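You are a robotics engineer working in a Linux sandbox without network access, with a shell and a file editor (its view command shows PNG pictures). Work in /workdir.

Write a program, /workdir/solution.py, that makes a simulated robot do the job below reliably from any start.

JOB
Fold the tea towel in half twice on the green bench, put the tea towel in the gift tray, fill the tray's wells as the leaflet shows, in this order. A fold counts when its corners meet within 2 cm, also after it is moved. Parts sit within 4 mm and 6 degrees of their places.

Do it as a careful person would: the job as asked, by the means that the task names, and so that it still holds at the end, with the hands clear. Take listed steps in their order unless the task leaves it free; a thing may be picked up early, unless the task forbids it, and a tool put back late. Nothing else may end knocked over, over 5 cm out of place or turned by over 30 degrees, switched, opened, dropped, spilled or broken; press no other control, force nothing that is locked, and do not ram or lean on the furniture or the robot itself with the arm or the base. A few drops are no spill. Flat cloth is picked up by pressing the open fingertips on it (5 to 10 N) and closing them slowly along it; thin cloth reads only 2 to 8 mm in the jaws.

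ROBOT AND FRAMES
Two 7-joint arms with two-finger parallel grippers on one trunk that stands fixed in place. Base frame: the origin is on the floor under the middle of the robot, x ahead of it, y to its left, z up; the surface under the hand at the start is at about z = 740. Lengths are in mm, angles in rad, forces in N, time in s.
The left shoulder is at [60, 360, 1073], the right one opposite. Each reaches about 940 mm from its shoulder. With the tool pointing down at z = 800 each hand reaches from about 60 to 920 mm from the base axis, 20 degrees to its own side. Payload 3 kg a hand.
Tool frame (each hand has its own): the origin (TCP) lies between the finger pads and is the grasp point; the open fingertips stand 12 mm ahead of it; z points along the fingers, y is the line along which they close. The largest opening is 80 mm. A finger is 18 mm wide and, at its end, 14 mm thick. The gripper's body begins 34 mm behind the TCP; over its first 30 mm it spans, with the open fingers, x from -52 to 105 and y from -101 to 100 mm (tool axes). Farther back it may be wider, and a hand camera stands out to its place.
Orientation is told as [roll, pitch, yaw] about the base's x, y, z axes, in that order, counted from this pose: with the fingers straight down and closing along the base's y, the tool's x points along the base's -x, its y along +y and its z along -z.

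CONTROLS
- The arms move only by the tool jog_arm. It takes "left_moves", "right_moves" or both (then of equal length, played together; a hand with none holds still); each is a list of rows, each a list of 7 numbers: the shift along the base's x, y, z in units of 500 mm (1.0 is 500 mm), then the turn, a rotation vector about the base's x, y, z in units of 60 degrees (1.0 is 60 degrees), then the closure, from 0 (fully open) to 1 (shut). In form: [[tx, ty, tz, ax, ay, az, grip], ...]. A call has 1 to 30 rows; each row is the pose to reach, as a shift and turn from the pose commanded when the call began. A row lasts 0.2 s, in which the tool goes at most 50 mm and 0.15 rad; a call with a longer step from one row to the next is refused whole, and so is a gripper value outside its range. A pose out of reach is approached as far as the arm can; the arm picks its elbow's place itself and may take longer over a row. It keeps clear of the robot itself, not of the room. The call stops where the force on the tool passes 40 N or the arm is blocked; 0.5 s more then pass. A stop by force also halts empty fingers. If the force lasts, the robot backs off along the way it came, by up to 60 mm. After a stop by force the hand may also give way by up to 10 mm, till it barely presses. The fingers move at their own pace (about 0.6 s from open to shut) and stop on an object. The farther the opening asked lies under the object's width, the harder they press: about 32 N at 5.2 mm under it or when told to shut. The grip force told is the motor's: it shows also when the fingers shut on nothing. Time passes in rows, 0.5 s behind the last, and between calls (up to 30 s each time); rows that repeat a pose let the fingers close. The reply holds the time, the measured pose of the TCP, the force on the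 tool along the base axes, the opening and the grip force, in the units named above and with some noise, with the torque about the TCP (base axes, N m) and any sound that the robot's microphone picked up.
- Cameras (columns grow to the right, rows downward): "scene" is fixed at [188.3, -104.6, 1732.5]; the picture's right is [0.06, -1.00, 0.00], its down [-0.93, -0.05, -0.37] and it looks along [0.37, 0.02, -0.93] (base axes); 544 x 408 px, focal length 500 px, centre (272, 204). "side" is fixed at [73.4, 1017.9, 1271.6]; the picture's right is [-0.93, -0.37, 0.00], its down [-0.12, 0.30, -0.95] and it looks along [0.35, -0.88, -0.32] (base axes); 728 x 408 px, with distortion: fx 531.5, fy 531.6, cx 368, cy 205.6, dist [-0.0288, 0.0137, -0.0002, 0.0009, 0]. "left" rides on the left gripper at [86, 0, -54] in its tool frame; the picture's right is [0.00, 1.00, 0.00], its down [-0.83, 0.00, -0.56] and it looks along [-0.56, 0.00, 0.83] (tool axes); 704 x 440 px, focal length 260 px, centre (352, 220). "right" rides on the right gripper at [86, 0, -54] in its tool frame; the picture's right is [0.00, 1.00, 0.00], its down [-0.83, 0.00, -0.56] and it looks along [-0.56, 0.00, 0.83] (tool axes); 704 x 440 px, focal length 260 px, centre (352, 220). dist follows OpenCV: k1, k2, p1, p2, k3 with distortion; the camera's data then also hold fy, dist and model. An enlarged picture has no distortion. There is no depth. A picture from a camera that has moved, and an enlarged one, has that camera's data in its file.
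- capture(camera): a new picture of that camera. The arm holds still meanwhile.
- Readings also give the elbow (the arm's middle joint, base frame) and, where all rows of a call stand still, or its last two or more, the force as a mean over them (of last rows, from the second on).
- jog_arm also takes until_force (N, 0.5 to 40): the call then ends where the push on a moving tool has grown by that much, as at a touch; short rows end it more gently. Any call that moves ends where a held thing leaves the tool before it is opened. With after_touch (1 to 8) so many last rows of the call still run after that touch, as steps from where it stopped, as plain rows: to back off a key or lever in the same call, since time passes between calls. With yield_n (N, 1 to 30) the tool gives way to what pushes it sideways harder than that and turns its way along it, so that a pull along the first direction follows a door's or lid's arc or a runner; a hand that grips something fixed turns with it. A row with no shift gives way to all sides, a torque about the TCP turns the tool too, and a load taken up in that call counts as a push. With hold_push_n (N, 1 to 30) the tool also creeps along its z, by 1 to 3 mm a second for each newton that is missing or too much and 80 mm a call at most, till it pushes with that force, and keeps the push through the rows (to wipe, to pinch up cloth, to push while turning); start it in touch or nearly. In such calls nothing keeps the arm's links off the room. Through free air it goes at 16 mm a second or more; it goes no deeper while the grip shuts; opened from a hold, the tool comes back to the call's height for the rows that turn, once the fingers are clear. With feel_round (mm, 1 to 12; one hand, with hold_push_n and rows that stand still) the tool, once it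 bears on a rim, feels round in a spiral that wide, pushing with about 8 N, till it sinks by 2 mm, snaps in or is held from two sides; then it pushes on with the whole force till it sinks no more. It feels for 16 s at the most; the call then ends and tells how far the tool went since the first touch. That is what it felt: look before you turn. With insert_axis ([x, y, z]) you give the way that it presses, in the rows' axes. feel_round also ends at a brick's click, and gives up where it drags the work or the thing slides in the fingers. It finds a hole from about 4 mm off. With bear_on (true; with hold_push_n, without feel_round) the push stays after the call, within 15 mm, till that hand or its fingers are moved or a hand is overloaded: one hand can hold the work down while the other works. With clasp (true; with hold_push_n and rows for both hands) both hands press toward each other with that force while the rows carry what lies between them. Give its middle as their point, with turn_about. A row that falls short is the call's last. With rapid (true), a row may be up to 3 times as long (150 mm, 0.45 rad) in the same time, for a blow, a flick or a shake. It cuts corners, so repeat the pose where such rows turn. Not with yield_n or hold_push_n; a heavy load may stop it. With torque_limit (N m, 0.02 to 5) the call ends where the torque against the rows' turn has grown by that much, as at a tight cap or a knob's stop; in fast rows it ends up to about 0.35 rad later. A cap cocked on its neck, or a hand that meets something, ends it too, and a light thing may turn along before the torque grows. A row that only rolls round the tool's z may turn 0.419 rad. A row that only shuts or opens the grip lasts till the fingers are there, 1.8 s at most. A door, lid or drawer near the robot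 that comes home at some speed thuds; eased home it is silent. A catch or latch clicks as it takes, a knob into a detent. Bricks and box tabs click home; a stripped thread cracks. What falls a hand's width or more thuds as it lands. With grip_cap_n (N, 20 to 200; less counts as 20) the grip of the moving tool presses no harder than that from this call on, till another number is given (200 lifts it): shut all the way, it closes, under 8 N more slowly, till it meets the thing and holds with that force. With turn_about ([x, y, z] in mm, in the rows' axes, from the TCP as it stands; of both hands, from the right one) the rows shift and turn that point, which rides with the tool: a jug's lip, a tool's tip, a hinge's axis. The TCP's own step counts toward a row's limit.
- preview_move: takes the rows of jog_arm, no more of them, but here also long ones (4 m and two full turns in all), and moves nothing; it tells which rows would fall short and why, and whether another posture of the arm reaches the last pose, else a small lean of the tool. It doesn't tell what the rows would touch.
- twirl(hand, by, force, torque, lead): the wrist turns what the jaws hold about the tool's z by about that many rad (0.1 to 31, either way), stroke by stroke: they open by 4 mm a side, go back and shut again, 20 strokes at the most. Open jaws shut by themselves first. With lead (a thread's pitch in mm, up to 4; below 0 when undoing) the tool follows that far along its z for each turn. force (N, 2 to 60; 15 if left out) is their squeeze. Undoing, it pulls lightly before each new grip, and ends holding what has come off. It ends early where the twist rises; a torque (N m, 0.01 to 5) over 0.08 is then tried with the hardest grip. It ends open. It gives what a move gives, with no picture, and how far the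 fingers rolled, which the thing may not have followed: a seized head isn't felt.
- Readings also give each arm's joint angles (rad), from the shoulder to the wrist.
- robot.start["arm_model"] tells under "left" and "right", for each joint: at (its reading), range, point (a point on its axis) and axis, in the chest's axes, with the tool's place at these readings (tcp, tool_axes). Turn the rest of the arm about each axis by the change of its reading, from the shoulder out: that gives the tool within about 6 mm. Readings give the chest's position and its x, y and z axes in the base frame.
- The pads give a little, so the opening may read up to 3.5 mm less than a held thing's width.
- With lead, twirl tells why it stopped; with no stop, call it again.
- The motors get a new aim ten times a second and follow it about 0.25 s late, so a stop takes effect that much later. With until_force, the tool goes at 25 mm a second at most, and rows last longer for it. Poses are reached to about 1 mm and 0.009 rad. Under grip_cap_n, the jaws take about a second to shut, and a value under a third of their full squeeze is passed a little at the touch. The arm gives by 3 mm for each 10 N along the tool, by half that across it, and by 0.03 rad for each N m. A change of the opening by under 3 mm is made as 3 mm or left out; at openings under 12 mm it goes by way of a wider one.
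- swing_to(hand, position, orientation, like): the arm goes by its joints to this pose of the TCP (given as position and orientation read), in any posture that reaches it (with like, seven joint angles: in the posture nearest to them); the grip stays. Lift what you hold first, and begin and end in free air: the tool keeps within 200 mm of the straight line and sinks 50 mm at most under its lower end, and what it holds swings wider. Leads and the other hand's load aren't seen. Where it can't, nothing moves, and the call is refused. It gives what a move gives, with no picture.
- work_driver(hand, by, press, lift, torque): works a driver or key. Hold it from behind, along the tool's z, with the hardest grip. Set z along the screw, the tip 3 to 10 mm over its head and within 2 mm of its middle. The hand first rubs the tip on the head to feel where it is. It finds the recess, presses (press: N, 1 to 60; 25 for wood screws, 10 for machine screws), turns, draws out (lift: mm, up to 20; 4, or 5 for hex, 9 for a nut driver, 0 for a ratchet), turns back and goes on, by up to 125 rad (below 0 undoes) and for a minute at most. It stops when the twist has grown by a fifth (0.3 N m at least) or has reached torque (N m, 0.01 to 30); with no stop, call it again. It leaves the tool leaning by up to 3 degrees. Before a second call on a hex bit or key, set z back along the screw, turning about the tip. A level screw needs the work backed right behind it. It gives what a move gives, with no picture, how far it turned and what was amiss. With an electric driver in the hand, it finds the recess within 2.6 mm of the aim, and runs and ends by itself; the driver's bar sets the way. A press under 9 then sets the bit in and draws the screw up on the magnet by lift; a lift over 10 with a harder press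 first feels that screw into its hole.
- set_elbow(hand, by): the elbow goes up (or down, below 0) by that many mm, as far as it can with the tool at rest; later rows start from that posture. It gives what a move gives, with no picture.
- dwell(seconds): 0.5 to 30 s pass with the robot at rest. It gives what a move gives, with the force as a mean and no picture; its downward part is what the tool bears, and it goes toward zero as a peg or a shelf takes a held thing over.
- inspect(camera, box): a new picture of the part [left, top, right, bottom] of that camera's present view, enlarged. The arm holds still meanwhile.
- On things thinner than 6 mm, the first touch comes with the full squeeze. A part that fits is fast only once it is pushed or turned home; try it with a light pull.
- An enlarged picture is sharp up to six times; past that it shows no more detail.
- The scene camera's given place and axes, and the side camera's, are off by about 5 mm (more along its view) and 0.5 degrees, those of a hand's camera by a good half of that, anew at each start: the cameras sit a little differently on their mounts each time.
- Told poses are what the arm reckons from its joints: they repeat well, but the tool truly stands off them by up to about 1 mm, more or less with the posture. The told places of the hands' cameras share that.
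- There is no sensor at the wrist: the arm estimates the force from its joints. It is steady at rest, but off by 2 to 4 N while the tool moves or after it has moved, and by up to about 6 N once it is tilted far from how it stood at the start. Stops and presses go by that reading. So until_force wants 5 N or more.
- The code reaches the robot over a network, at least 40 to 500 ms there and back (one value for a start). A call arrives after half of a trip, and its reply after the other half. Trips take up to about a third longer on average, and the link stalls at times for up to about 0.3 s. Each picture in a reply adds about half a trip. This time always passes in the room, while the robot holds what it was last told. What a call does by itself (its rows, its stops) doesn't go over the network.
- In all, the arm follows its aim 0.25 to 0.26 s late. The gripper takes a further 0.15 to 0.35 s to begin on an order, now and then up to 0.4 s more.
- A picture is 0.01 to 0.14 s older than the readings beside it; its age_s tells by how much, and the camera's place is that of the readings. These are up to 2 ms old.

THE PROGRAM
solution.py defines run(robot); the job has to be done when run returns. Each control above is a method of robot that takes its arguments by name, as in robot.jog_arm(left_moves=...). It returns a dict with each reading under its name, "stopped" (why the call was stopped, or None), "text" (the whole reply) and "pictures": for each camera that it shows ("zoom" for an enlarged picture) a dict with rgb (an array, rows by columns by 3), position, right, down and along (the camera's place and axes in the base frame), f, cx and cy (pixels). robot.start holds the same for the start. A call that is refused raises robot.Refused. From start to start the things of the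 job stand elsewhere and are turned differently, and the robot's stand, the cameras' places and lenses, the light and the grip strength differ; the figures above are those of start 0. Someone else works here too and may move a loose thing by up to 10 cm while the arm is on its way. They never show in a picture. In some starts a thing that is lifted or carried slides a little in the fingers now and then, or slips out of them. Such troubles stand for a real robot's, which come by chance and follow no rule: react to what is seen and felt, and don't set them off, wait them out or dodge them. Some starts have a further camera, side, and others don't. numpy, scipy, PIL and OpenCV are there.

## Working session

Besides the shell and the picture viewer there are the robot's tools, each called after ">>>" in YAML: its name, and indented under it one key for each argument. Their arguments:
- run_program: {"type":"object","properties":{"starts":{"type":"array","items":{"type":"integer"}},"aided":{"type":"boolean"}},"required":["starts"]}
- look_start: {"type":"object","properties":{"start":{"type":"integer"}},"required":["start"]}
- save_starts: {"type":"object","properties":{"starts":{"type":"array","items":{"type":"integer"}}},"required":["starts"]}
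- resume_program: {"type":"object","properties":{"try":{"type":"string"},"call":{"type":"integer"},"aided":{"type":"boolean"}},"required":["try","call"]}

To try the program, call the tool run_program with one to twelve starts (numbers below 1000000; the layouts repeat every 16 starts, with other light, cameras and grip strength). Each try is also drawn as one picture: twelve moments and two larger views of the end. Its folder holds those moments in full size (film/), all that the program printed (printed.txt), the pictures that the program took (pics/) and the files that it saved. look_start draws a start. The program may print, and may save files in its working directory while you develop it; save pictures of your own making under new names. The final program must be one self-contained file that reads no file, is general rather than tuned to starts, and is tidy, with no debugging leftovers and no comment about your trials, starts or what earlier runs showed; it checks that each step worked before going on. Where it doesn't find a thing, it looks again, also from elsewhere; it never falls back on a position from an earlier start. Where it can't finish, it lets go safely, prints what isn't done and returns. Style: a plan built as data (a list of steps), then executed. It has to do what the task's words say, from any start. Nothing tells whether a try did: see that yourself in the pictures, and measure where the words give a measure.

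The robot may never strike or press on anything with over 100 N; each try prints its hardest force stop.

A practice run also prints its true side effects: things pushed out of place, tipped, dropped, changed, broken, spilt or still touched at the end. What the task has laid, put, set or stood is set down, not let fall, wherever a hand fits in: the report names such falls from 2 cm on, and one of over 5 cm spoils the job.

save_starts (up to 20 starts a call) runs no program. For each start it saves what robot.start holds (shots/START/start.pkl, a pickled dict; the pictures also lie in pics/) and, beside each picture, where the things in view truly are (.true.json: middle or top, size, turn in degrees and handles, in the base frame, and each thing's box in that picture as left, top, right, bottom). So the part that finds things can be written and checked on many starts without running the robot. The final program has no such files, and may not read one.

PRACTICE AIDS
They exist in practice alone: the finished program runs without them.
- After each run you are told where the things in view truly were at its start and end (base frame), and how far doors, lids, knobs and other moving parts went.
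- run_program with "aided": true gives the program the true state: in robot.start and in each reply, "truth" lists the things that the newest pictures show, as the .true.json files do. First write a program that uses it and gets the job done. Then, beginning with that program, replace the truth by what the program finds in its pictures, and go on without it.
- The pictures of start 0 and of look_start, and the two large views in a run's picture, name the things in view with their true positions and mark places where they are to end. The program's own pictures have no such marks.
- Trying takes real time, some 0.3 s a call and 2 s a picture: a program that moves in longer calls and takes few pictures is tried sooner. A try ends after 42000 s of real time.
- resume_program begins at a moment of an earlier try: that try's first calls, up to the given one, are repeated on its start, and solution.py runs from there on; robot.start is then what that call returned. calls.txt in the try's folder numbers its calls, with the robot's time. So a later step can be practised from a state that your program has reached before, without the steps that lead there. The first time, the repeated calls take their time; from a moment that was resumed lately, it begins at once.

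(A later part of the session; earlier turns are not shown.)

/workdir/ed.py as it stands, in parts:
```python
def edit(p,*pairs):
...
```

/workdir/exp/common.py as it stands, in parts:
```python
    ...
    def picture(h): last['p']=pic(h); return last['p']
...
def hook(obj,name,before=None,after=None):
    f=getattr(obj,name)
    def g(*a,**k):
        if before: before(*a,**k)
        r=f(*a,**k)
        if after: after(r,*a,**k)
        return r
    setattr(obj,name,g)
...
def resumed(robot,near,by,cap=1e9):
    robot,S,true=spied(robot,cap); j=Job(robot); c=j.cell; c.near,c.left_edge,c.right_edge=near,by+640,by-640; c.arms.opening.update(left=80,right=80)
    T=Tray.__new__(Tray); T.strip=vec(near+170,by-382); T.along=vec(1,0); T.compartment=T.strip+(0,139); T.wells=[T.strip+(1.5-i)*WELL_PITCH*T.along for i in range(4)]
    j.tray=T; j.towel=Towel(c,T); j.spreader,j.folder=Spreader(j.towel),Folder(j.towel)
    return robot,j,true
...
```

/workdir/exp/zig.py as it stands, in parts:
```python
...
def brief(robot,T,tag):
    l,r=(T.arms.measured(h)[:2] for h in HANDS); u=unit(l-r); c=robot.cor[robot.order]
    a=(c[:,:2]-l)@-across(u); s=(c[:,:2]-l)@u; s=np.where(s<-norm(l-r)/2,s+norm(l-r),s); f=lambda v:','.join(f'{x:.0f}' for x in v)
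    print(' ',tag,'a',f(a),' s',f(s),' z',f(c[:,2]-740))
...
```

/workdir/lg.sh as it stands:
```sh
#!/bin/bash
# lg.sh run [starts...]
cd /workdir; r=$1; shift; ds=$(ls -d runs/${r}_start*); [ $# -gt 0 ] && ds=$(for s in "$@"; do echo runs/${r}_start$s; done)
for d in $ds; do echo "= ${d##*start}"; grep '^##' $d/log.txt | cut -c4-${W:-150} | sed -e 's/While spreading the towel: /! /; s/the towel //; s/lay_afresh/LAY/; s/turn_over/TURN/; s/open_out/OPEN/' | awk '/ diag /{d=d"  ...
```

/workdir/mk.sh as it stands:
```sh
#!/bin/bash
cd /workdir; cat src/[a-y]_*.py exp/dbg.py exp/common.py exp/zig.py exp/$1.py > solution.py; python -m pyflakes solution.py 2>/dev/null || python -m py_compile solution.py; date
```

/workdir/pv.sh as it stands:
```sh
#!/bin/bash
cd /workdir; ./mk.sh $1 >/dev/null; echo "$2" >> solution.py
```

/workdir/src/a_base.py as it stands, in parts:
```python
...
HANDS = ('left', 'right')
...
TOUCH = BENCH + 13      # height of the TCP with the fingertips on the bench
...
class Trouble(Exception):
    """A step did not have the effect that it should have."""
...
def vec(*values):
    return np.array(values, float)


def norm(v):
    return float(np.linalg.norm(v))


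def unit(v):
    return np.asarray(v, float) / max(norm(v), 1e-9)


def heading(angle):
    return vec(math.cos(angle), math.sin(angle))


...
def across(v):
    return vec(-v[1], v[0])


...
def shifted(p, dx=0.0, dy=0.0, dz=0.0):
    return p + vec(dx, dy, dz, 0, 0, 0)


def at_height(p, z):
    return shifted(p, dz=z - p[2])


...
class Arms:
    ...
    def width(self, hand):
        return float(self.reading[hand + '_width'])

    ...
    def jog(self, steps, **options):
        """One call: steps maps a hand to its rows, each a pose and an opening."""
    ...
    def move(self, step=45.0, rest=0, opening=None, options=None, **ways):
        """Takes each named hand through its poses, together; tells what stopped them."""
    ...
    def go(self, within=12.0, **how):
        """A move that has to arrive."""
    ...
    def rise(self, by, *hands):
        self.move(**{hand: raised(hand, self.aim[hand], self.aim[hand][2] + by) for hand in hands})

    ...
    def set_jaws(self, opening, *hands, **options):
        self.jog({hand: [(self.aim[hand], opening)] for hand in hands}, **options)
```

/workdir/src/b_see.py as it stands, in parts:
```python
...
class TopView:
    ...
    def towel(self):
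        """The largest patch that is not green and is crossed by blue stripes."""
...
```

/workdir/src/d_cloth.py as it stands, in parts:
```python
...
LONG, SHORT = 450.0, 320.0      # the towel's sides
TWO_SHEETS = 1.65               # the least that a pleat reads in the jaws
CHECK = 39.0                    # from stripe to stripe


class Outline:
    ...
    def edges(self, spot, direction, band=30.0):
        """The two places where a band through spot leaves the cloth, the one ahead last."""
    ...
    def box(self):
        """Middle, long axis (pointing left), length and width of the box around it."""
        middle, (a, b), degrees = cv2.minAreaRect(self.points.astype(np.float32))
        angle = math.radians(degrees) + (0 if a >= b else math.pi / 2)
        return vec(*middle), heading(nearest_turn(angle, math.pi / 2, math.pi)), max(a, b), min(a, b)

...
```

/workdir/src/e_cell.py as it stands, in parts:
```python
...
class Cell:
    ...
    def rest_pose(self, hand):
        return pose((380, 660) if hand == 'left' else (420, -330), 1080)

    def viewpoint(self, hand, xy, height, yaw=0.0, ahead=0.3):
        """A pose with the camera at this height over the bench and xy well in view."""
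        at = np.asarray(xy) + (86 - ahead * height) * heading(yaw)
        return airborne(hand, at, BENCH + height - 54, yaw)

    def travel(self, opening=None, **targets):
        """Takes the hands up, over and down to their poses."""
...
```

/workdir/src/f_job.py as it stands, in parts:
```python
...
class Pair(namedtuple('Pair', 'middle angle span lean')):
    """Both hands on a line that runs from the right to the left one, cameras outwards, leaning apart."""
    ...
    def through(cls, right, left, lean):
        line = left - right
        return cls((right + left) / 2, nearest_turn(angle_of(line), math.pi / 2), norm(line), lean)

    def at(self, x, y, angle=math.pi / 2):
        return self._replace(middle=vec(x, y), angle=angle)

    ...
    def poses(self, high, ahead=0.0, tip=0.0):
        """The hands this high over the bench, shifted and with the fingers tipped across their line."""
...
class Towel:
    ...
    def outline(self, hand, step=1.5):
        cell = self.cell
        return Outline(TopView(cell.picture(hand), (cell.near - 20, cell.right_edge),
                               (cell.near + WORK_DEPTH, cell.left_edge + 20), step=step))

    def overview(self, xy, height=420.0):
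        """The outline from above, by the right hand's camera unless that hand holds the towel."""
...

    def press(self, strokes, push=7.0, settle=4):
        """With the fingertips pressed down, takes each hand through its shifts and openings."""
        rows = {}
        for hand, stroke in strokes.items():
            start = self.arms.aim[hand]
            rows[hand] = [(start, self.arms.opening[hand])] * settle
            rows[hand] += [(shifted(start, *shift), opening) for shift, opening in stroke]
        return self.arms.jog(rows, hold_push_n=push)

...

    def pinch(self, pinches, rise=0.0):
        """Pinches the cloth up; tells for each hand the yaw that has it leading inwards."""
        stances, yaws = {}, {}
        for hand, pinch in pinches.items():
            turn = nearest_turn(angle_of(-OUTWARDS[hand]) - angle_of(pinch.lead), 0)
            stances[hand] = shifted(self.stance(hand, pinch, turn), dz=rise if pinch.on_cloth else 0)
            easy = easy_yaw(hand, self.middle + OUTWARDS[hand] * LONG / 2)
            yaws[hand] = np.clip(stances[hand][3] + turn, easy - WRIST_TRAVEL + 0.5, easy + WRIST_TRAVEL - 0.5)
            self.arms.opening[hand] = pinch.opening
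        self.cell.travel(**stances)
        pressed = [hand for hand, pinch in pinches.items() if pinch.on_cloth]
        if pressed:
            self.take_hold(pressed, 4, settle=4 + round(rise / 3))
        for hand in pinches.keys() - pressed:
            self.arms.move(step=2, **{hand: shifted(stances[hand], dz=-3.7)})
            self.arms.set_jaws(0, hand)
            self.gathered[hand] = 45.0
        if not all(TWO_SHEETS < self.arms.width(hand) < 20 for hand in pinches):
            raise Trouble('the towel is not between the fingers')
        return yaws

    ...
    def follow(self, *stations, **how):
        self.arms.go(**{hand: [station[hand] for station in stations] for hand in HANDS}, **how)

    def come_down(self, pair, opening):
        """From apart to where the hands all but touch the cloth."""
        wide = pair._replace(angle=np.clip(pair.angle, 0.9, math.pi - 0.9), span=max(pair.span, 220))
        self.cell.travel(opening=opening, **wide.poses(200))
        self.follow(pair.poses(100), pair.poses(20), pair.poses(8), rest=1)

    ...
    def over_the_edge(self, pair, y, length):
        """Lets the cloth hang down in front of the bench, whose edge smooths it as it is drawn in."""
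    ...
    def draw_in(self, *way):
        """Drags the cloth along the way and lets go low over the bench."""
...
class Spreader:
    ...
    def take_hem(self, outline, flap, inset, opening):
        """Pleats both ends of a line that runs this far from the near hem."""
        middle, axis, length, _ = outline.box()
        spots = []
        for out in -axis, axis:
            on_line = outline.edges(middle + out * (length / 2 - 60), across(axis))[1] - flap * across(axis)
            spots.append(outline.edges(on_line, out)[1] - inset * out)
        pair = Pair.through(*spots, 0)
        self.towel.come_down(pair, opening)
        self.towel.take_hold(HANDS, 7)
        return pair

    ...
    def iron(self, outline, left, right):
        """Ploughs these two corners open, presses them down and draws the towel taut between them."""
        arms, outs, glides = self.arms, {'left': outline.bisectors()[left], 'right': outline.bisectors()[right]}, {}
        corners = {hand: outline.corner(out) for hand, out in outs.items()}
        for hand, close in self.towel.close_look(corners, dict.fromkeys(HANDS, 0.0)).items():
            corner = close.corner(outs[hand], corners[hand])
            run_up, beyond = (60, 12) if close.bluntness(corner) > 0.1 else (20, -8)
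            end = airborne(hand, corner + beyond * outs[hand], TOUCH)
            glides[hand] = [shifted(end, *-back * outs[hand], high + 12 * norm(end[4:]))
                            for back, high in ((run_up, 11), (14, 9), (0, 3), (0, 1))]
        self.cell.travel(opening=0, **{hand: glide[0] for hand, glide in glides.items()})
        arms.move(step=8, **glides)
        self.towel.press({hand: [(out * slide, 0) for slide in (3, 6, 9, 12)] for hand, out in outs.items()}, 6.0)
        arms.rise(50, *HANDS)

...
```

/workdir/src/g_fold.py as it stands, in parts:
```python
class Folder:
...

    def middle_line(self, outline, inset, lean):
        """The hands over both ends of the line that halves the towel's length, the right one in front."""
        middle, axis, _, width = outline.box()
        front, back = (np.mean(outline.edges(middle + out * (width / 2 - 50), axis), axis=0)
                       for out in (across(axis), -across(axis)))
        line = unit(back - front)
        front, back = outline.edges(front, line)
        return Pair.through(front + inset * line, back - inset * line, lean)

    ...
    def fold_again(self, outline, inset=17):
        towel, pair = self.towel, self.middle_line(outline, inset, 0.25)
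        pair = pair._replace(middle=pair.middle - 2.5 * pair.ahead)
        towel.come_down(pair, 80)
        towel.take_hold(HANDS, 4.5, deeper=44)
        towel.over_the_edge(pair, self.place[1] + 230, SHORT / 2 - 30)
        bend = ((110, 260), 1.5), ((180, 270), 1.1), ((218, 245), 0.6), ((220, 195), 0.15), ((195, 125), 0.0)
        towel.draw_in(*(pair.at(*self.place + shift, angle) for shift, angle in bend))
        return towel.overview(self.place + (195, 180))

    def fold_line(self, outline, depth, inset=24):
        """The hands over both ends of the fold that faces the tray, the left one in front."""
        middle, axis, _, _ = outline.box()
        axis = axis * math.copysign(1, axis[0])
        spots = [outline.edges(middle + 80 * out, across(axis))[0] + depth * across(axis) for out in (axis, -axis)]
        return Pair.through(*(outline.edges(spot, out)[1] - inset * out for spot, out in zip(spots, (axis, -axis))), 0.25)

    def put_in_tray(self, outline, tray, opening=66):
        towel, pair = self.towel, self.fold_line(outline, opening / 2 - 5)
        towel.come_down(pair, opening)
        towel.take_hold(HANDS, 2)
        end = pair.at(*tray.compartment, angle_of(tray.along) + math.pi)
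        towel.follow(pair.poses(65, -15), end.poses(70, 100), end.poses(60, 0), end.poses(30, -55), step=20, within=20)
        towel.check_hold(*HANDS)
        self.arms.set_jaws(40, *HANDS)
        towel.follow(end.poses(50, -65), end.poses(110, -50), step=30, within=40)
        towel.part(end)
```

```bash
cd /workdir && cp -r src old/src_107 && python - <<'E'
from ed import edit
edit('src/f_job.py',
(("    def press(self, strokes","    def pinch(self, pinches"),
'''    def touch_down(self, hands):
        """Sinks slowly until the fingertips bear on the bench or on a pile of cloth."""
        aims = self.arms.aim
        while hands:
            stopped = self.arms.move(step=1, options={'until_force': 14},
                                     **{hand: at_height(aims[hand], TOUCH - 1 + 7 * norm(aims[hand][4:])) for hand in hands})
            others = [hand for hand in hands if stopped and hand not in stopped]
            hands = others if len(others) < len(hands) else []

    def press(self, strokes, push):
        """With the fingertips pressed down, takes each hand through its shifts and openings."""
        self.touch_down(list(strokes))
        rows = {}
        for hand, stroke in strokes.items():
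            start = self.arms.aim[hand]
            rows[hand] = [(start, self.arms.opening[hand])] * 2
            rows[hand] += [(shifted(start, *shift), opening) for shift, opening in stroke]
        return self.arms.jog(rows, hold_push_n=push)

    def pleat(self, hands):
        """Closes the fingers along the cloth, so that it rises between them."""
        self.gathered.update({hand: self.arms.opening[hand] for hand in hands})
        if self.press({hand: [(vec(0, 0), self.gathered[hand] * part) for part in np.linspace(0.8, 0, 5)]
                       for hand in hands}, 9.0):
            self.arms.set_jaws(0, *hands)

    def unpleat(self, slides):
        """Presses the pleats down and strokes them open while the hands slide so far; then rises."""
        self.press({hand: [(slide * part, self.gathered[hand] * part) for part in np.linspace(0.2, 1, 5)]
                    for hand, slide in slides.items()}, 8.0)
        self.arms.rise(50, *slides)

    def take_hold(self, hands, lift=22.0):
        """Pleats the cloth and tries the hold with a small lift; an empty hand tries again, wider."""
        arms, stances = self.arms, dict(self.arms.aim)
        for attempt in range(3):
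            if attempt:
                arms.opening.update({hand: min(80.0, self.gathered[hand] + 10) for hand in hands})
                arms.move(step=5, rest=1, **{hand: stances[hand] for hand in hands})
            self.pleat(hands)
            arms.move(step=8, rest=2, **{hand: at_height(arms.aim[hand], TOUCH + lift) for hand in hands})
            hands = [hand for hand in hands if arms.width(hand) < TWO_SHEETS]
            if not hands:
                return
        raise Trouble('the towel does not come between the fingers')

'''),
("self.take_hold(pressed, 4, settle=4 + round(rise / 3))","self.take_hold(pressed)"),
("self.arms.move(step=2, **{hand: shifted(stances[hand], dz=-3.7)})","self.arms.move(step=1, **{hand: shifted(stances[hand], dz=-3.7)})"),
("self.towel.take_hold(HANDS, 7)","self.towel.take_hold(HANDS)"),
("((run_up, 11), (14, 9), (0, 3), (0, 1))","((run_up, 11), (14, 9), (0, 3.5))"))
edit('src/g_fold.py',("towel.take_hold(HANDS, 7)","towel.take_hold(HANDS)"),("towel.take_hold(HANDS, 4.5, deeper=44)","towel.take_hold(HANDS)"),("towel.take_hold(HANDS, 2)","towel.take_hold(HANDS)"))
E
cat ed.py; grep -n "def pinch" src/f_job.py
cat > exp/y8.py <<'E'
def run(robot):
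    Q=dict(near=380,by=0,order=[1,2,3,0],inset=15,back=20,off=0,lean=0.25,first=45,op=80,op1=80,tilt=0,pull=0,end=1); Q.update(PAR); globals().update({k.upper()+'_':v for k,v in Q.items()})
    robot,j,true=resumed(robot,NEAR_,BY_); T=j.towel; c=j.cell; A=c.arms; F=j.folder; robot.order=ORDER_; print(PAR)
    try:
        p=F.middle_line(T.outline('right'),BACK_,LEAN_); u=heading(p.angle)
        p=p._replace(middle=p.middle+OFF_*p.ahead+u*(INSET_-BACK_)/2,span=p.span-(INSET_-BACK_))
        T.come_down(p,OP1_); C=robot.cor.copy()
        def dr(): d=(robot.cor-C)[robot.order]; return ','.join(f'{x:.0f}' for x in d[:,1]*(1,1,-1,-1))+' x '+','.join(f'{x:.0f}' for x in d[:,0])
        def shot(): robot.inspect(camera='right',box=[252,245,452,385])
        A.move(opening=OP_,right=at_height(A.aim['right'],TOUCH+25))
        T.pleat(['left']); l=at_height(A.aim['left'],TOUCH+FIRST_); l[:2]+=PULL_*u; l[4:]-=TILT_*u
        A.move(step=8,rest=2,left=l); c.picture('right'); print(' first',dr())
        A.move(right=p.poses(8)['right']); T.take_hold(['right'])
        print(' small',dr(),[A.width(h) for h in HANDS]); shot()
        T.follow(p.poses(170),step=30,rest=2); brief(robot,T,'hang')
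        if END_:
            T.over_the_edge(p, F.place[1] + 230, SHORT / 2 - 30); z=robot.cor[robot.order,2]; print(' edge',z[3]-z)
            bend = ((110, 260), 1.5), ((180, 270), 1.1), ((218, 245), 0.6), ((220, 195), 0.15), ((195, 125), 0.0)
            T.draw_in(*(p.at(*F.place + shift, angle) for shift, angle in bend)); q=robot.cor[robot.order]; print(' end y',q[:,1]-q[3,1],'x',q[:,0]-q[3,0],'z',q[:,2]-740,true(gap)[:6])
            c.travel(left=c.rest_pose('left'),right=c.viewpoint('right',F.place+(195,180),230,0,0.67)); robot.inspect(camera='right',box=[177,80,527,300])
    except Exception: print('CRASH',traceback.format_exc()[-240:])
E
./pv.sh y8 "PAR=dict()"
```

```text
def edit(p,*pairs):
    s=open(p).read()
    for a,b in pairs:
        if isinstance(a,tuple):
            i=s.index(a[0]); j=s.index(a[1],i) if a[1] else len(s); s=s[:i]+b+s[j:]
        else:
            assert s.count(a)==1,(p,a,s.count(a)); s=s.replace(a,b)
    open(p,'w').write(s)
142:    def pinch(self, pinches, rise=0.0):
```

>>> resume_program:
  try: "081_start56"
  call: 250
  aided: true

```text
start 56: the program ran to its end; ended at 658 s after 22 calls; force stops 0; side effects: none; picture: runs/108_start56/film.png
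truly, at the start (base frame, mm): tea towel middle [589.0, 253.0, 759.0], its own corners [[551.0, 177.0, 741.0], [627.0, 156.0, 741.0], [574.0, 331.0, 741.0], [508.0, 360.0, 741.0]], 26% lying open; green bench top [745.0, 0.0, 740.0], turned 90.0 degrees; gift tray top [550.0, -243.0, 744.0], turned 90.0 degrees; copper cup middle [661.0, -60.0, 770.0], turned 137.0 degrees; copper cup middle [758.0, -225.0, 770.0], turned -139.0 degrees; tea tin middle [805.0, -10.0, 775.0], turned 116.0 degrees; pocket flask middle [778.0, -418.0, 820.0], turned 134.0 degrees; gift tray middle [550.0, -280.0, 757.0], turned -90.0 degrees; gift leaflet middle [988.0, -21.0, 873.0], turned -88.0 degrees
truly, at the end (base frame, mm): tea towel middle [574.0, 32.0, 744.0], its own corners [[461.0, 104.0, 746.0], [461.0, 95.0, 741.0], [471.0, 118.0, 742.0], [465.0, 106.0, 741.0]], 26% lying open; green bench top [745.0, 0.0, 740.0], turned 90.0 degrees; gift tray top [550.0, -243.0, 744.0], turned 90.0 degrees; copper cup middle [560.0, -566.0, 770.0], turned 139.0 degrees; copper cup middle [758.0, -225.0, 770.0], turned -139.0 degrees; tea tin middle [650.0, -567.0, 775.0], turned 118.0 degrees; pocket flask middle [440.0, -567.0, 820.0], turned 133.0 degrees; gift tray middle [550.0, -280.0, 757.0], turned -90.0 degrees
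```

```bash
cd /workdir; ./lg.sh 108; cat zm.py; ls runs/108_start56/pics | head -20
```

```text
= 56
#0 {}
#8  first 6,5,7,6 x 33,34,36,36
#12  small 41,31,37,36 x 13,17,16,16 [3.8, 3.8] g[80]
#14   hang a 23,15,6,-6  s -6,-2,-6,-14  z 56,27,41,44
#16  edge [-7. 20.  4.  0.] p[3.8,3.8]
#20  end y [-9. 14.  2.  0.] x [ 0. 10.  4.  0.] z [1. 2. 1. 6.] GAP 25
# zm.py rundir cols width [indices] : montage of the enlarged pictures of a try
import sys,glob,cv2,numpy as np
fs=sorted(glob.glob(f'runs/{sys.argv[1]}/pics/*zoom*.png')); cols,W=int(sys.argv[2]),int(sys.argv[3])
if len(sys.argv)>4: fs=[fs[int(i)] for i in sys.argv[4].split(',')]
ims=[]
for f in fs:
    im=cv2.imread(f); im=im[::-1,::-1] if __import__('os').environ.get('R') else im; im=cv2.resize(im,(W,int(W*im.shape[0]/im.shape[1])),interpolation=cv2.INTER_AREA); c=np.zeros((int(W*0.72),W,3),np.uint8); c[:len(im)]=im[:len(c)]; cv2.putText(c,f.split('/')[-1][:3],(3,12),0,0.45,(0,255,255)); ims.append(c)
ims+=[ims[0]*0]*(-len(ims)%cols); cv2.imwrite('v/a.png',np.vstack([np.hstack(ims[i:i+cols]) for i in range(0,len(ims),cols)])); print(len(fs))
295_right.json
295_right.png
296_right.json
296_right.png
304_right.json
304_right.png
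309_zoom.json
309_zoom.png
319_zoom.json
319_zoom.png
```

```bash
cd /workdir && python - <<'E'
import cv2,numpy as np
d='runs/108_start56/pics/'
a=cv2.imread(d+'304_right.png'); b=cv2.resize(cv2.imread(d+'309_zoom.png'),(352,246)); c=cv2.resize(cv2.imread(d+'319_zoom.png'),(352,246))
cv2.imwrite('v/a.png',np.vstack([a,np.hstack([b,c])]))
E
```

```text
(no output)
```

View /workdir/v/a.png

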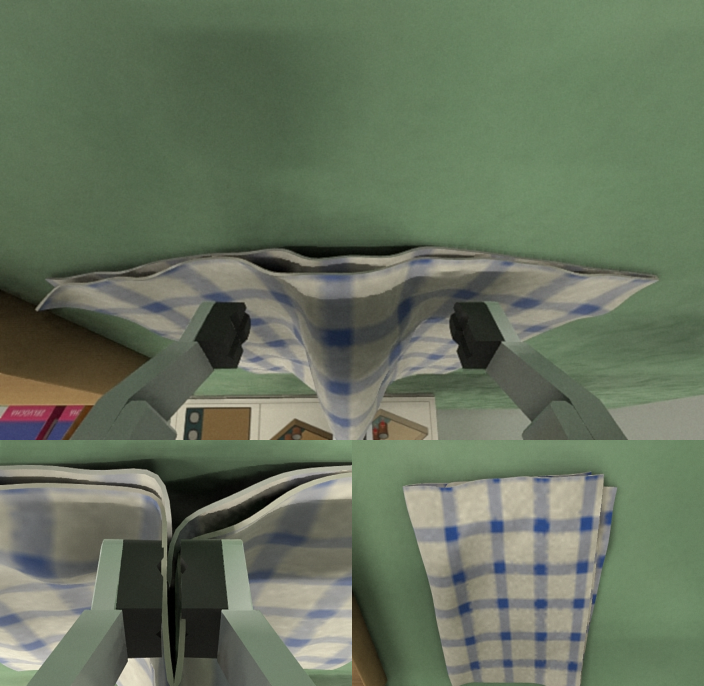

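```bash
cd /workdir && python - <<'E'
import cv2,numpy as np
d='runs/108_start56/pics/'
b=cv2.imread(d+'309_zoom.png')[::-1,::-1]; print(b.shape); h,w=b.shape[:2]
b=b[:,int(w*.25):int(w*.75)]; b=cv2.resize(b,None,fx=1.3,fy=1.3,interpolation=cv2.INTER_CUBIC)
cv2.imwrite('v/a.png',(255*(b/255.)**0.55).astype(np.uint8))
E
```

```text
(440, 704, 3)
```

View /workdir/v/a.png

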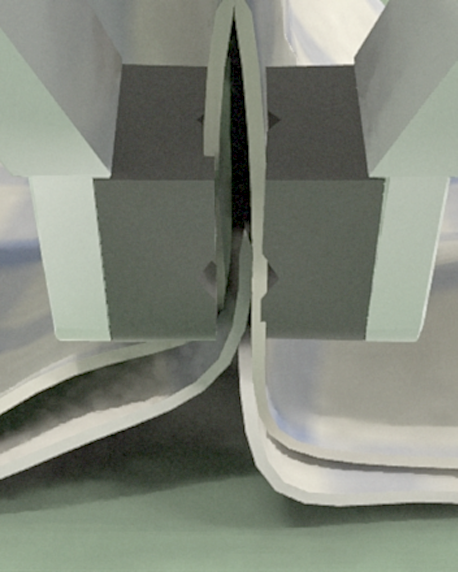

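```bash
cd /workdir && ./pv.sh y8 "PAR=dict(first=45,op=42,inset=22)"
```

```text
(no output)
```

>>> resume_program:
  try: "081_start56"
  call: 250
  aided: true

```text
start 56: the program ran to its end; ended at 654 s after 22 calls; force stops 0; side effects: none; picture: runs/109_start56/film.png
truly, at the start (base frame, mm): tea towel middle [589.0, 253.0, 759.0], its own corners [[551.0, 177.0, 741.0], [627.0, 156.0, 741.0], [574.0, 331.0, 741.0], [508.0, 360.0, 741.0]], 26% lying open; green bench top [745.0, 0.0, 740.0], turned 90.0 degrees; gift tray top [550.0, -243.0, 744.0], turned 90.0 degrees; copper cup middle [661.0, -60.0, 770.0], turned 137.0 degrees; copper cup middle [758.0, -225.0, 770.0], turned -139.0 degrees; tea tin middle [805.0, -10.0, 775.0], turned 116.0 degrees; pocket flask middle [778.0, -418.0, 820.0], turned 134.0 degrees; gift tray middle [550.0, -280.0, 757.0], turned -90.0 degrees; gift leaflet middle [988.0, -21.0, 873.0], turned -88.0 degrees
truly, at the end (base frame, mm): tea towel middle [579.0, 42.0, 744.0], its own corners [[478.0, 130.0, 745.0], [472.0, 114.0, 741.0], [477.0, 131.0, 741.0], [482.0, 133.0, 742.0]], 26% lying open; green bench top [745.0, 0.0, 740.0], turned 90.0 degrees; gift tray top [550.0, -243.0, 744.0], turned 90.0 degrees; copper cup middle [560.0, -566.0, 770.0], turned 139.0 degrees; copper cup middle [758.0, -225.0, 770.0], turned -139.0 degrees; tea tin middle [650.0, -567.0, 775.0], turned 118.0 degrees; pocket flask middle [440.0, -567.0, 820.0], turned 133.0 degrees; gift tray middle [550.0, -280.0, 757.0], turned -90.0 degrees
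```

```bash
cd /workdir && ./pv.sh y8 "PAR=dict(first=30,op=42,inset=45)"
```

```text
(no output)
```

>>> resume_program:
  try: "081_start56"
  call: 250
  aided: true

```text
start 56: the program ran to its end; ended at 653 s after 22 calls; force stops 0; side effects: none; picture: runs/110_start56/film.png
truly, at the start (base frame, mm): tea towel middle [589.0, 253.0, 759.0], its own corners [[551.0, 177.0, 741.0], [627.0, 156.0, 741.0], [574.0, 331.0, 741.0], [508.0, 360.0, 741.0]], 26% lying open; green bench top [745.0, 0.0, 740.0], turned 90.0 degrees; gift tray top [550.0, -243.0, 744.0], turned 90.0 degrees; copper cup middle [661.0, -60.0, 770.0], turned 137.0 degrees; copper cup middle [758.0, -225.0, 770.0], turned -139.0 degrees; tea tin middle [805.0, -10.0, 775.0], turned 116.0 degrees; pocket flask middle [778.0, -418.0, 820.0], turned 134.0 degrees; gift tray middle [550.0, -280.0, 757.0], turned -90.0 degrees; gift leaflet middle [988.0, -21.0, 873.0], turned -88.0 degrees
truly, at the end (base frame, mm): tea towel middle [563.0, 39.0, 744.0], its own corners [[460.0, 124.0, 745.0], [463.0, 121.0, 741.0], [457.0, 124.0, 742.0], [461.0, 126.0, 744.0]], 26% lying open; green bench top [745.0, 0.0, 740.0], turned 90.0 degrees; gift tray top [550.0, -243.0, 744.0], turned 90.0 degrees; copper cup middle [560.0, -566.0, 770.0], turned 139.0 degrees; copper cup middle [758.0, -225.0, 770.0], turned -139.0 degrees; tea tin middle [650.0, -567.0, 775.0], turned 118.0 degrees; pocket flask middle [440.0, -567.0, 820.0], turned 133.0 degrees; gift tray middle [550.0, -280.0, 757.0], turned -90.0 degrees
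```

```bash
cd /workdir; ./lg.sh 109; ./lg.sh 110; R=1 python zm.py '1[01][09]_start56' 2 500
```

```text
= 56
#0 {'first': 45, 'op': 42, 'inset': 22}
#8  first 6,5,7,6 x 34,35,36,36
#12  small 30,26,20,20 x 21,21,29,28 [3.8, 2.7] g[42]
#14   hang a 42,14,2,-33  s -2,-6,0,-8  z 51,20,20,32
#16  edge [-11.  11.  12.   0.] p[3.8,2.7]
#20  end y [-16.   1.   3.   0.] x [-6. -1.  4.  0.] z [1. 1. 2. 5.] GAP 21
= 56
#0 {'first': 30, 'op': 42, 'inset': 45}
#8  first 4,3,3,3 x 26,27,29,28
#12  small 20,17,16,16 x 19,20,22,21 [3.8, 3.8] g[42]
#14   hang a 19,-1,-3,-23  s -22,-28,-22,-27  z 32,18,19,25
#16  edge [0. 8. 8. 0.] p[3.8,3.8]
#20  end y [-3.  0.  2.  0.] x [ 3. -3.  1.  0.] z [1. 2. 4. 5.] GAP 7 
5
```

```bash
cd /workdir && R=1 python zm.py '1[01][09]_start56' 2 500 1,2,3,4
```

```text
4
```

View /workdir/v/a.png

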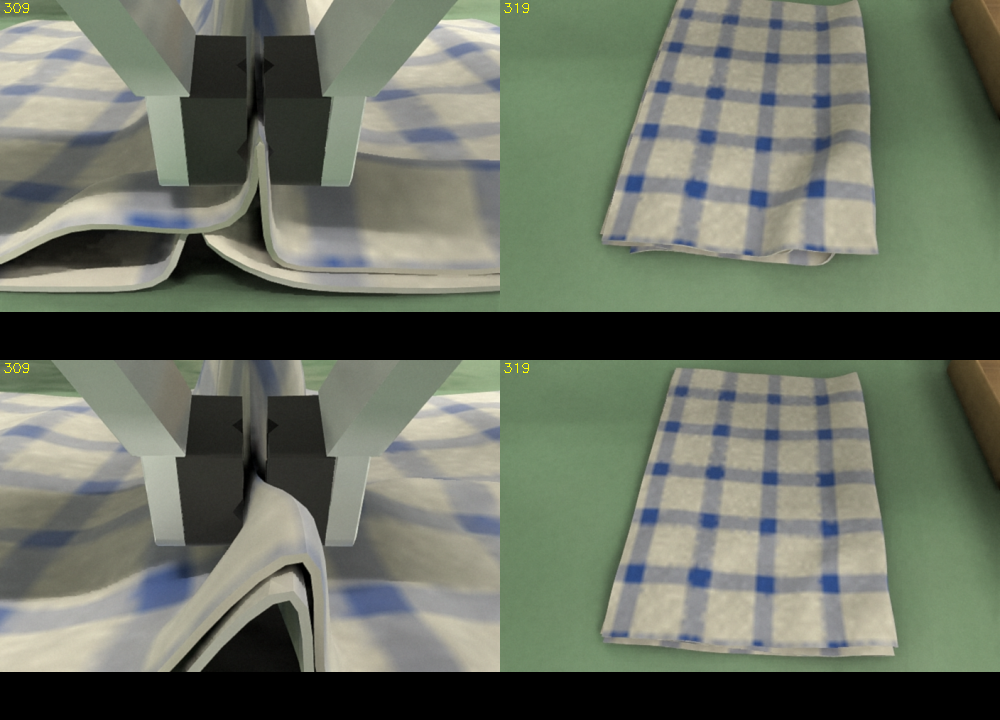

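```bash
cd /workdir && python - <<'E'
from ed import edit
edit('src/f_job.py',
('''    def take_hold(self, hands, lift=22.0):
        """Pleats the cloth and tries the hold with a small lift; an empty hand tries again, wider."""''',
'''    def take_hold(self, hands, least=TWO_SHEETS, lift=22.0):
        """Pleats the cloth and tries the hold with a small lift; a hand with too little tries again, wider."""'''),
("hands = [hand for hand in hands if arms.width(hand) < TWO_SHEETS]","hands = [hand for hand in hands if arms.width(hand) < least]"))
edit('src/d_cloth.py',("TWO_SHEETS = 1.65               # the least that a pleat reads in the jaws\n","TWO_SHEETS = 1.65               # the least that a pleat reads in the jaws\nFOUR_SHEETS = 3.25              # and a pleat of two layers\n"))
edit('src/g_fold.py',
(("    def middle_line","    def fold_line"),
'''    def middle_line(self, outline, insets, lean):
        """The hands over both ends of the line that halves the towel's length, the right one in front."""
        middle, axis, _, width = outline.box()
        front, back = (np.mean(outline.edges(middle + out * (width / 2 - 50), axis), axis=0)
                       for out in (across(axis), -across(axis)))
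        line = unit(back - front)
        front, back = outline.edges(front, line)
        return Pair.through(front + insets[0] * line, back - insets[1] * line, lean)

    def fold_once(self, outline):
        towel, pair = self.towel, self.middle_line(outline, (24, 24), 0)
        towel.come_down(pair, 40)
        towel.take_hold(HANDS)
        towel.over_the_edge(pair, self.place[1] + 195, LONG / 2 - 13)
        towel.draw_in(pair.at(*self.place + (310, 195)))
        return towel.overview(self.place + (200, 195))

    def fold_again(self, outline):
        """A pleat in the first fold raises both layers in a ridge, which the other hand then takes."""
        towel, pair = self.towel, self.middle_line(outline, (P_INSET, 20), P_LEAN)
        towel.come_down(pair, 80)
        self.arms.move(opening=P_OP, right=pair.poses(25)['right'])
        towel.take_hold(['left'], FOUR_SHEETS, P_FIRST)
        self.arms.move(right=pair.poses(8)['right'])
        towel.take_hold(['right'], FOUR_SHEETS)
        towel.over_the_edge(pair, self.place[1] + 230, SHORT / 2 - 20)
        bend = ((110, 260), 1.5), ((180, 270), 1.1), ((218, 245), 0.6), ((225, 195), 0.15), ((207, 125), 0.0)
        towel.draw_in(*(pair.at(*self.place + shift, angle) for shift, angle in bend))
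        return towel.overview(self.place + (195, 180))

'''))
E
cat > exp/y4.py <<'E'
def run(robot):
    Q=dict(near=380,by=0,order=[1,2,3,0],inset=45,lean=0.25,first=30,op=42); Q.update(PAR); globals().update({'P_'+k.upper():v for k,v in Q.items()})
    robot,j,true=resumed(robot,P_NEAR,P_BY); T=j.towel; c=j.cell; A=c.arms; F=j.folder; robot.order=P_ORDER; print(PAR)
    def st(tag,o): q=robot.cor[robot.order]; print(tag,'y',q[:,1]-q[3,1],'x',q[:,0]-q[3,0],'z',q[:,2]-740,true(gap)[:6],np.round(o.box()[2:]))
    hook(Towel,'take_hold',after=lambda r,t,h,*a:('right' in h and robot.inspect(camera='right',box=[232,225,472,385]),print(' w',[A.width(x) for x in h])))
    try:
        o=F.fold_again(T.outline('right')); st('fold',o)
        F.put_in_tray(T.overview(o.middle),j.tray); st('tray',T.overview(j.tray.compartment))
        c.travel(right=c.viewpoint('right',j.tray.compartment,230,0,0.67)); robot.inspect(camera='right',box=[177,80,527,300])
    except Exception: print('CRASH',traceback.format_exc()[-240:])
E
./pv.sh y4 "PAR=dict(first=35,op=46,inset=55)"
```

```text
(no output)
```

>>> resume_program:
  try: "081_start56"
  call: 250
  aided: true

```text
start 56: the program ran to its end; ended at 709 s after 42 calls; force stops 0; side effects: none; picture: runs/111_start56/film.png
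truly, at the start (base frame, mm): tea towel middle [589.0, 253.0, 759.0], its own corners [[551.0, 177.0, 741.0], [627.0, 156.0, 741.0], [574.0, 331.0, 741.0], [508.0, 360.0, 741.0]], 26% lying open; green bench top [745.0, 0.0, 740.0], turned 90.0 degrees; gift tray top [550.0, -243.0, 744.0], turned 90.0 degrees; copper cup middle [661.0, -60.0, 770.0], turned 137.0 degrees; copper cup middle [758.0, -225.0, 770.0], turned -139.0 degrees; tea tin middle [805.0, -10.0, 775.0], turned 116.0 degrees; pocket flask middle [778.0, -418.0, 820.0], turned 134.0 degrees; gift tray middle [550.0, -280.0, 757.0], turned -90.0 degrees; gift leaflet middle [988.0, -21.0, 873.0], turned -88.0 degrees
truly, at the end (base frame, mm): tea towel middle [552.0, -258.0, 749.0], its own corners [[433.0, -203.0, 750.0], [447.0, -189.0, 745.0], [461.0, -155.0, 747.0], [464.0, -155.0, 749.0]], 27% lying open; green bench top [745.0, 0.0, 740.0], turned 90.0 degrees; gift tray top [550.0, -243.0, 744.0], turned 90.0 degrees; copper cup middle [560.0, -566.0, 770.0], turned 139.0 degrees; copper cup middle [758.0, -225.0, 770.0], turned -139.0 degrees; tea tin middle [650.0, -567.0, 775.0], turned 118.0 degrees; pocket flask middle [440.0, -567.0, 820.0], turned 133.0 degrees; gift tray middle [550.0, -280.0, 757.0], turned -90.0 degrees
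```

```bash
cd /workdir && ./pv.sh y4 "PAR=dict(first=40,op=40,inset=48)"
```

```text
(no output)
```

>>> resume_program:
  try: "081_start56"
  call: 250
  aided: true

```text
start 56: the program ran to its end; ended at 695 s after 38 calls; force stops 0; side effects: none; picture: runs/112_start56/film.png
truly, at the start (base frame, mm): tea towel middle [589.0, 253.0, 759.0], its own corners [[551.0, 177.0, 741.0], [627.0, 156.0, 741.0], [574.0, 331.0, 741.0], [508.0, 360.0, 741.0]], 26% lying open; green bench top [745.0, 0.0, 740.0], turned 90.0 degrees; gift tray top [550.0, -243.0, 744.0], turned 90.0 degrees; copper cup middle [661.0, -60.0, 770.0], turned 137.0 degrees; copper cup middle [758.0, -225.0, 770.0], turned -139.0 degrees; tea tin middle [805.0, -10.0, 775.0], turned 116.0 degrees; pocket flask middle [778.0, -418.0, 820.0], turned 134.0 degrees; gift tray middle [550.0, -280.0, 757.0], turned -90.0 degrees; gift leaflet middle [988.0, -21.0, 873.0], turned -88.0 degrees
truly, at the end (base frame, mm): tea towel middle [556.0, -250.0, 748.0], its own corners [[441.0, -183.0, 748.0], [467.0, -148.0, 745.0], [473.0, -143.0, 756.0], [459.0, -161.0, 748.0]], 26% lying open; green bench top [745.0, 0.0, 740.0], turned 90.0 degrees; gift tray top [550.0, -243.0, 744.0], turned 90.0 degrees; copper cup middle [560.0, -566.0, 770.0], turned 139.0 degrees; copper cup middle [758.0, -225.0, 770.0], turned -139.0 degrees; tea tin middle [650.0, -567.0, 775.0], turned 118.0 degrees; pocket flask middle [440.0, -567.0, 820.0], turned 133.0 degrees; gift tray middle [550.0, -280.0, 757.0], turned -90.0 degrees
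```

```bash
cd /workdir; ./lg.sh 111; ./lg.sh 112; R=1 python zm.py '11[12]_start56' 3 400
```

```text
= 56
#0 {'first': 35, 'op': 46, 'inset': 55}
#7  w [3.8] g[80]
#16  w [3.8] g[56]
#25 fold y [-35.  21.  23.   0.] x [24.  9. 12.  0.] z [1. 3. 4. 5.] GAP 59 [241. 188.] p[3.8,3.8]
#34  w [4.6, 8.0] g[66,66]
#40 tray y [14. 48. 48.  0.] x [14. 28. 31.  0.] z [ 5.  7.  9. 10.] GAP 57 [253. 197.]
= 56
#0 {'first': 40, 'op': 40, 'inset': 48}
#7  w [3.8] g[80]
#12  w [3.8] g[40]
#21 fold y [-5.  3.  5.  0.] x [-2.  2.  4.  0.] z [1. 3. 4. 7.] GAP 12 [238. 171.] p[3.8,3.8]
#30  w [10.3, 8.7] g[66,66]
#36 tray y [35. 40. 22.  0.] x [26. 32. 18.  0.] z [ 5. 16.  8.  8.] GAP 52 [265. 195.]
6
```

View /workdir/v/a.png

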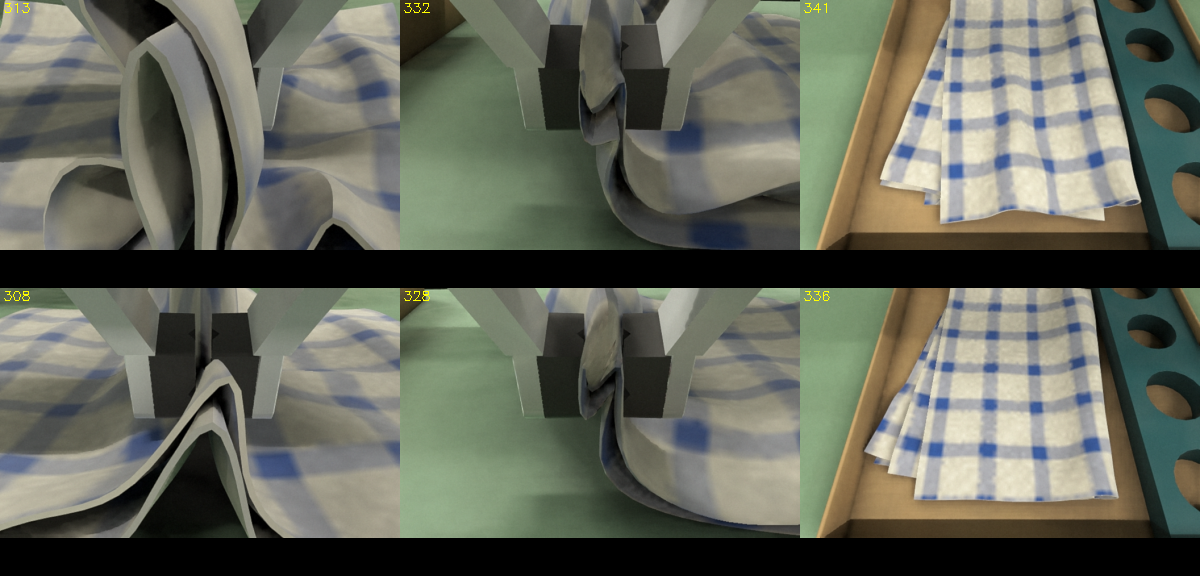

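```bash
cd /workdir && python - <<'E'
from ed import edit
edit('src/f_job.py',
("    def pinch(self, pinches, rise=0.0):",
'''    def clasp(self, hand, *way):
        """Closes the fingers, without pressing down, on cloth that already stands between them."""
        self.arms.go(step=12, rest=1, **{hand: way})
        self.arms.jog({hand: [(way[-1], self.arms.opening[hand] * part) for part in (0.8, 0.6, 0.4, 0.2, 0, 0, 0)]})

    def pinch(self, pinches, rise=0.0):'''))
edit('src/g_fold.py',
(("        self.arms.move(opening=P_OP","        towel.over_the_edge(pair, self.place[1] + 230"),
'''        self.arms.move(right=pair.poses(40)['right'])
        towel.take_hold(['left'], FOUR_SHEETS, P_FIRST)
        towel.clasp('right', pair.poses(P_HIGH)['right'])
'''),
(("    def fold_line","        end = pair.at(*tray"),
'''    def fold_line(self, outline, depth, insets):
        """The hands over both ends of the fold that faces the tray, the left one in front."""
        middle, axis, _, _ = outline.box()
        axis = axis * math.copysign(1, axis[0])
        spots = [outline.edges(middle + 80 * out, across(axis))[0] + depth * across(axis) for out in (-axis, axis)]
        return Pair.through(*(outline.edges(spot, out)[1] - inset * out
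                              for spot, out, inset in zip(spots, (-axis, axis), insets)), 0.25)

    def put_in_tray(self, outline, tray, opening=66):
        towel, pair = self.towel, self.fold_line(outline, opening / 2 - 5)
        towel.come_down(pair, opening)
        towel.take_hold(HANDS)
'''))
E
git -C /workdir status >/dev/null 2>&1; diff old/src_107/g_fold.py src/g_fold.py | tail -30
```

```text
<         pair = pair._replace(middle=pair.middle - 2.5 * pair.ahead)
---
>     def fold_again(self, outline):
>         """A pleat in the first fold raises both layers in a ridge, which the other hand then takes."""
>         towel, pair = self.towel, self.middle_line(outline, (P_INSET, 20), P_LEAN)
31,33c31,35
<         towel.take_hold(HANDS, 4.5, deeper=44)
<         towel.over_the_edge(pair, self.place[1] + 230, SHORT / 2 - 30)
<         bend = ((110, 260), 1.5), ((180, 270), 1.1), ((218, 245), 0.6), ((220, 195), 0.15), ((195, 125), 0.0)
---
>         self.arms.move(right=pair.poses(40)['right'])
>         towel.take_hold(['left'], FOUR_SHEETS, P_FIRST)
>         towel.clasp('right', pair.poses(P_HIGH)['right'])
>         towel.over_the_edge(pair, self.place[1] + 230, SHORT / 2 - 20)
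>         bend = ((110, 260), 1.5), ((180, 270), 1.1), ((218, 245), 0.6), ((225, 195), 0.15), ((207, 125), 0.0)
37c39
<     def fold_line(self, outline, depth, inset=24):
---
>     def fold_line(self, outline, depth, insets):
41,42c43,45
<         spots = [outline.edges(middle + 80 * out, across(axis))[0] + depth * across(axis) for out in (axis, -axis)]
<         return Pair.through(*(outline.edges(spot, out)[1] - inset * out for spot, out in zip(spots, (axis, -axis))), 0.25)
---
>         spots = [outline.edges(middle + 80 * out, across(axis))[0] + depth * across(axis) for out in (-axis, axis)]
>         return Pair.through(*(outline.edges(spot, out)[1] - inset * out
>                               for spot, out, inset in zip(spots, (-axis, axis), insets)), 0.25)
47c50
<         towel.take_hold(HANDS, 2)
---
>         towel.take_hold(HANDS)
```

```bash
cd /workdir && python - <<'E'
from ed import edit
edit('src/g_fold.py',
(("        spots = [outline.edges(middle + 80","        end = pair.at(*tray"),
'''        spots = [outline.edges(middle + 80 * out, across(axis))[0] + depth * across(axis) for out in (axis, -axis)]
        return Pair.through(*(outline.edges(spot, out)[1] - inset * out
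                              for spot, out, inset in zip(spots, (axis, -axis), insets)), 0.25)

    def put_in_tray(self, outline, tray):
        towel, pair = self.towel, self.fold_line(outline, P_TOP / 2 - 5, (20, P_TIN))
        towel.come_down(pair, P_TOP)
        self.arms.move(opening=80, left=pair.poses(60)['left'])
        towel.take_hold(['right'], FOUR_SHEETS, P_TUP)
        towel.clasp('left', pair.poses(P_THIGH)['left'])
'''),
("end = pair.at(*tray.compartment, angle_of","end = pair.at(*tray.compartment + (P_TIN - 20) / 2 * tray.along, angle_of"))
edit('exp/y4.py',("inset=45,lean=0.25,first=30,op=42)","inset=65,lean=0.25,first=85,high=5,top=60,tin=75,tup=80,thigh=8)"),
("    try:\n","    hook(Towel,'clasp',before=lambda t,h,*a:robot.inspect(camera=h,box=[152,150,552,430]),after=lambda r,t,h,*a:(robot.inspect(camera=h,box=[232,225,472,385]),print(' clasp',A.width(h)),st(' ',None)))\n    try:\n"),
("np.round(o.box()[2:]))","o and np.round(o.box()[2:]))"))
E
./pv.sh y4 "PAR=dict()"
```

```text
(no output)
```

>>> resume_program:
  try: "081_start56"
  call: 250
  aided: true

```text
start 56: the program ran to its end; ended at 712 s after 43 calls; force stops 0; side effects: none; picture: runs/113_start56/film.png
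truly, at the start (base frame, mm): tea towel middle [589.0, 253.0, 759.0], its own corners [[551.0, 177.0, 741.0], [627.0, 156.0, 741.0], [574.0, 331.0, 741.0], [508.0, 360.0, 741.0]], 26% lying open; green bench top [745.0, 0.0, 740.0], turned 90.0 degrees; gift tray top [550.0, -243.0, 744.0], turned 90.0 degrees; copper cup middle [661.0, -60.0, 770.0], turned 137.0 degrees; copper cup middle [758.0, -225.0, 770.0], turned -139.0 degrees; tea tin middle [805.0, -10.0, 775.0], turned 116.0 degrees; pocket flask middle [778.0, -418.0, 820.0], turned 134.0 degrees; gift tray middle [550.0, -280.0, 757.0], turned -90.0 degrees; gift leaflet middle [988.0, -21.0, 873.0], turned -88.0 degrees
truly, at the end (base frame, mm): tea towel middle [566.0, -263.0, 756.0], its own corners [[463.0, -216.0, 748.0], [506.0, -203.0, 745.0], [469.0, -194.0, 746.0], [470.0, -195.0, 748.0]], 21% lying open; green bench top [745.0, 0.0, 740.0], turned 90.0 degrees; gift tray top [550.0, -243.0, 744.0], turned 90.0 degrees; copper cup middle [560.0, -566.0, 770.0], turned 139.0 degrees; copper cup middle [758.0, -225.0, 770.0], turned -139.0 degrees; tea tin middle [650.0, -567.0, 775.0], turned 118.0 degrees; pocket flask middle [440.0, -567.0, 820.0], turned 133.0 degrees; gift tray middle [550.0, -280.0, 757.0], turned -90.0 degrees
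```

```bash
cd /workdir; ./lg.sh 113; R=1 python zm.py '113_start56' 3 400
```

```text
= 56
#0 {}
#7  w [3.8] g[80]
#11  clasp 3.4
#11   y [-202. -213.    1.    0.] x [-1. -3.  0.  0.] z [17.  2.  1.  3.] GAPS 2 None
#20 fold y [-104.  -75.    4.    0.] x [103.  12.  11.   0.] z [4. 1. 1. 1.] GAP 14 [217. 183.] p[3.8,3.4]
#30  w [3.4] g[60]
#34  clasp 3.4
#34   y [-67. -45.  22.   0.] x [111.  15.   5.   0.] z [9. 1. 1. 7.] GAP 13 None
#41 tray y [13. 22. 21.  0.] x [43.  6.  7.  0.] z [5. 6. 8. 8.] GAP 45 [220. 185.]
6
```

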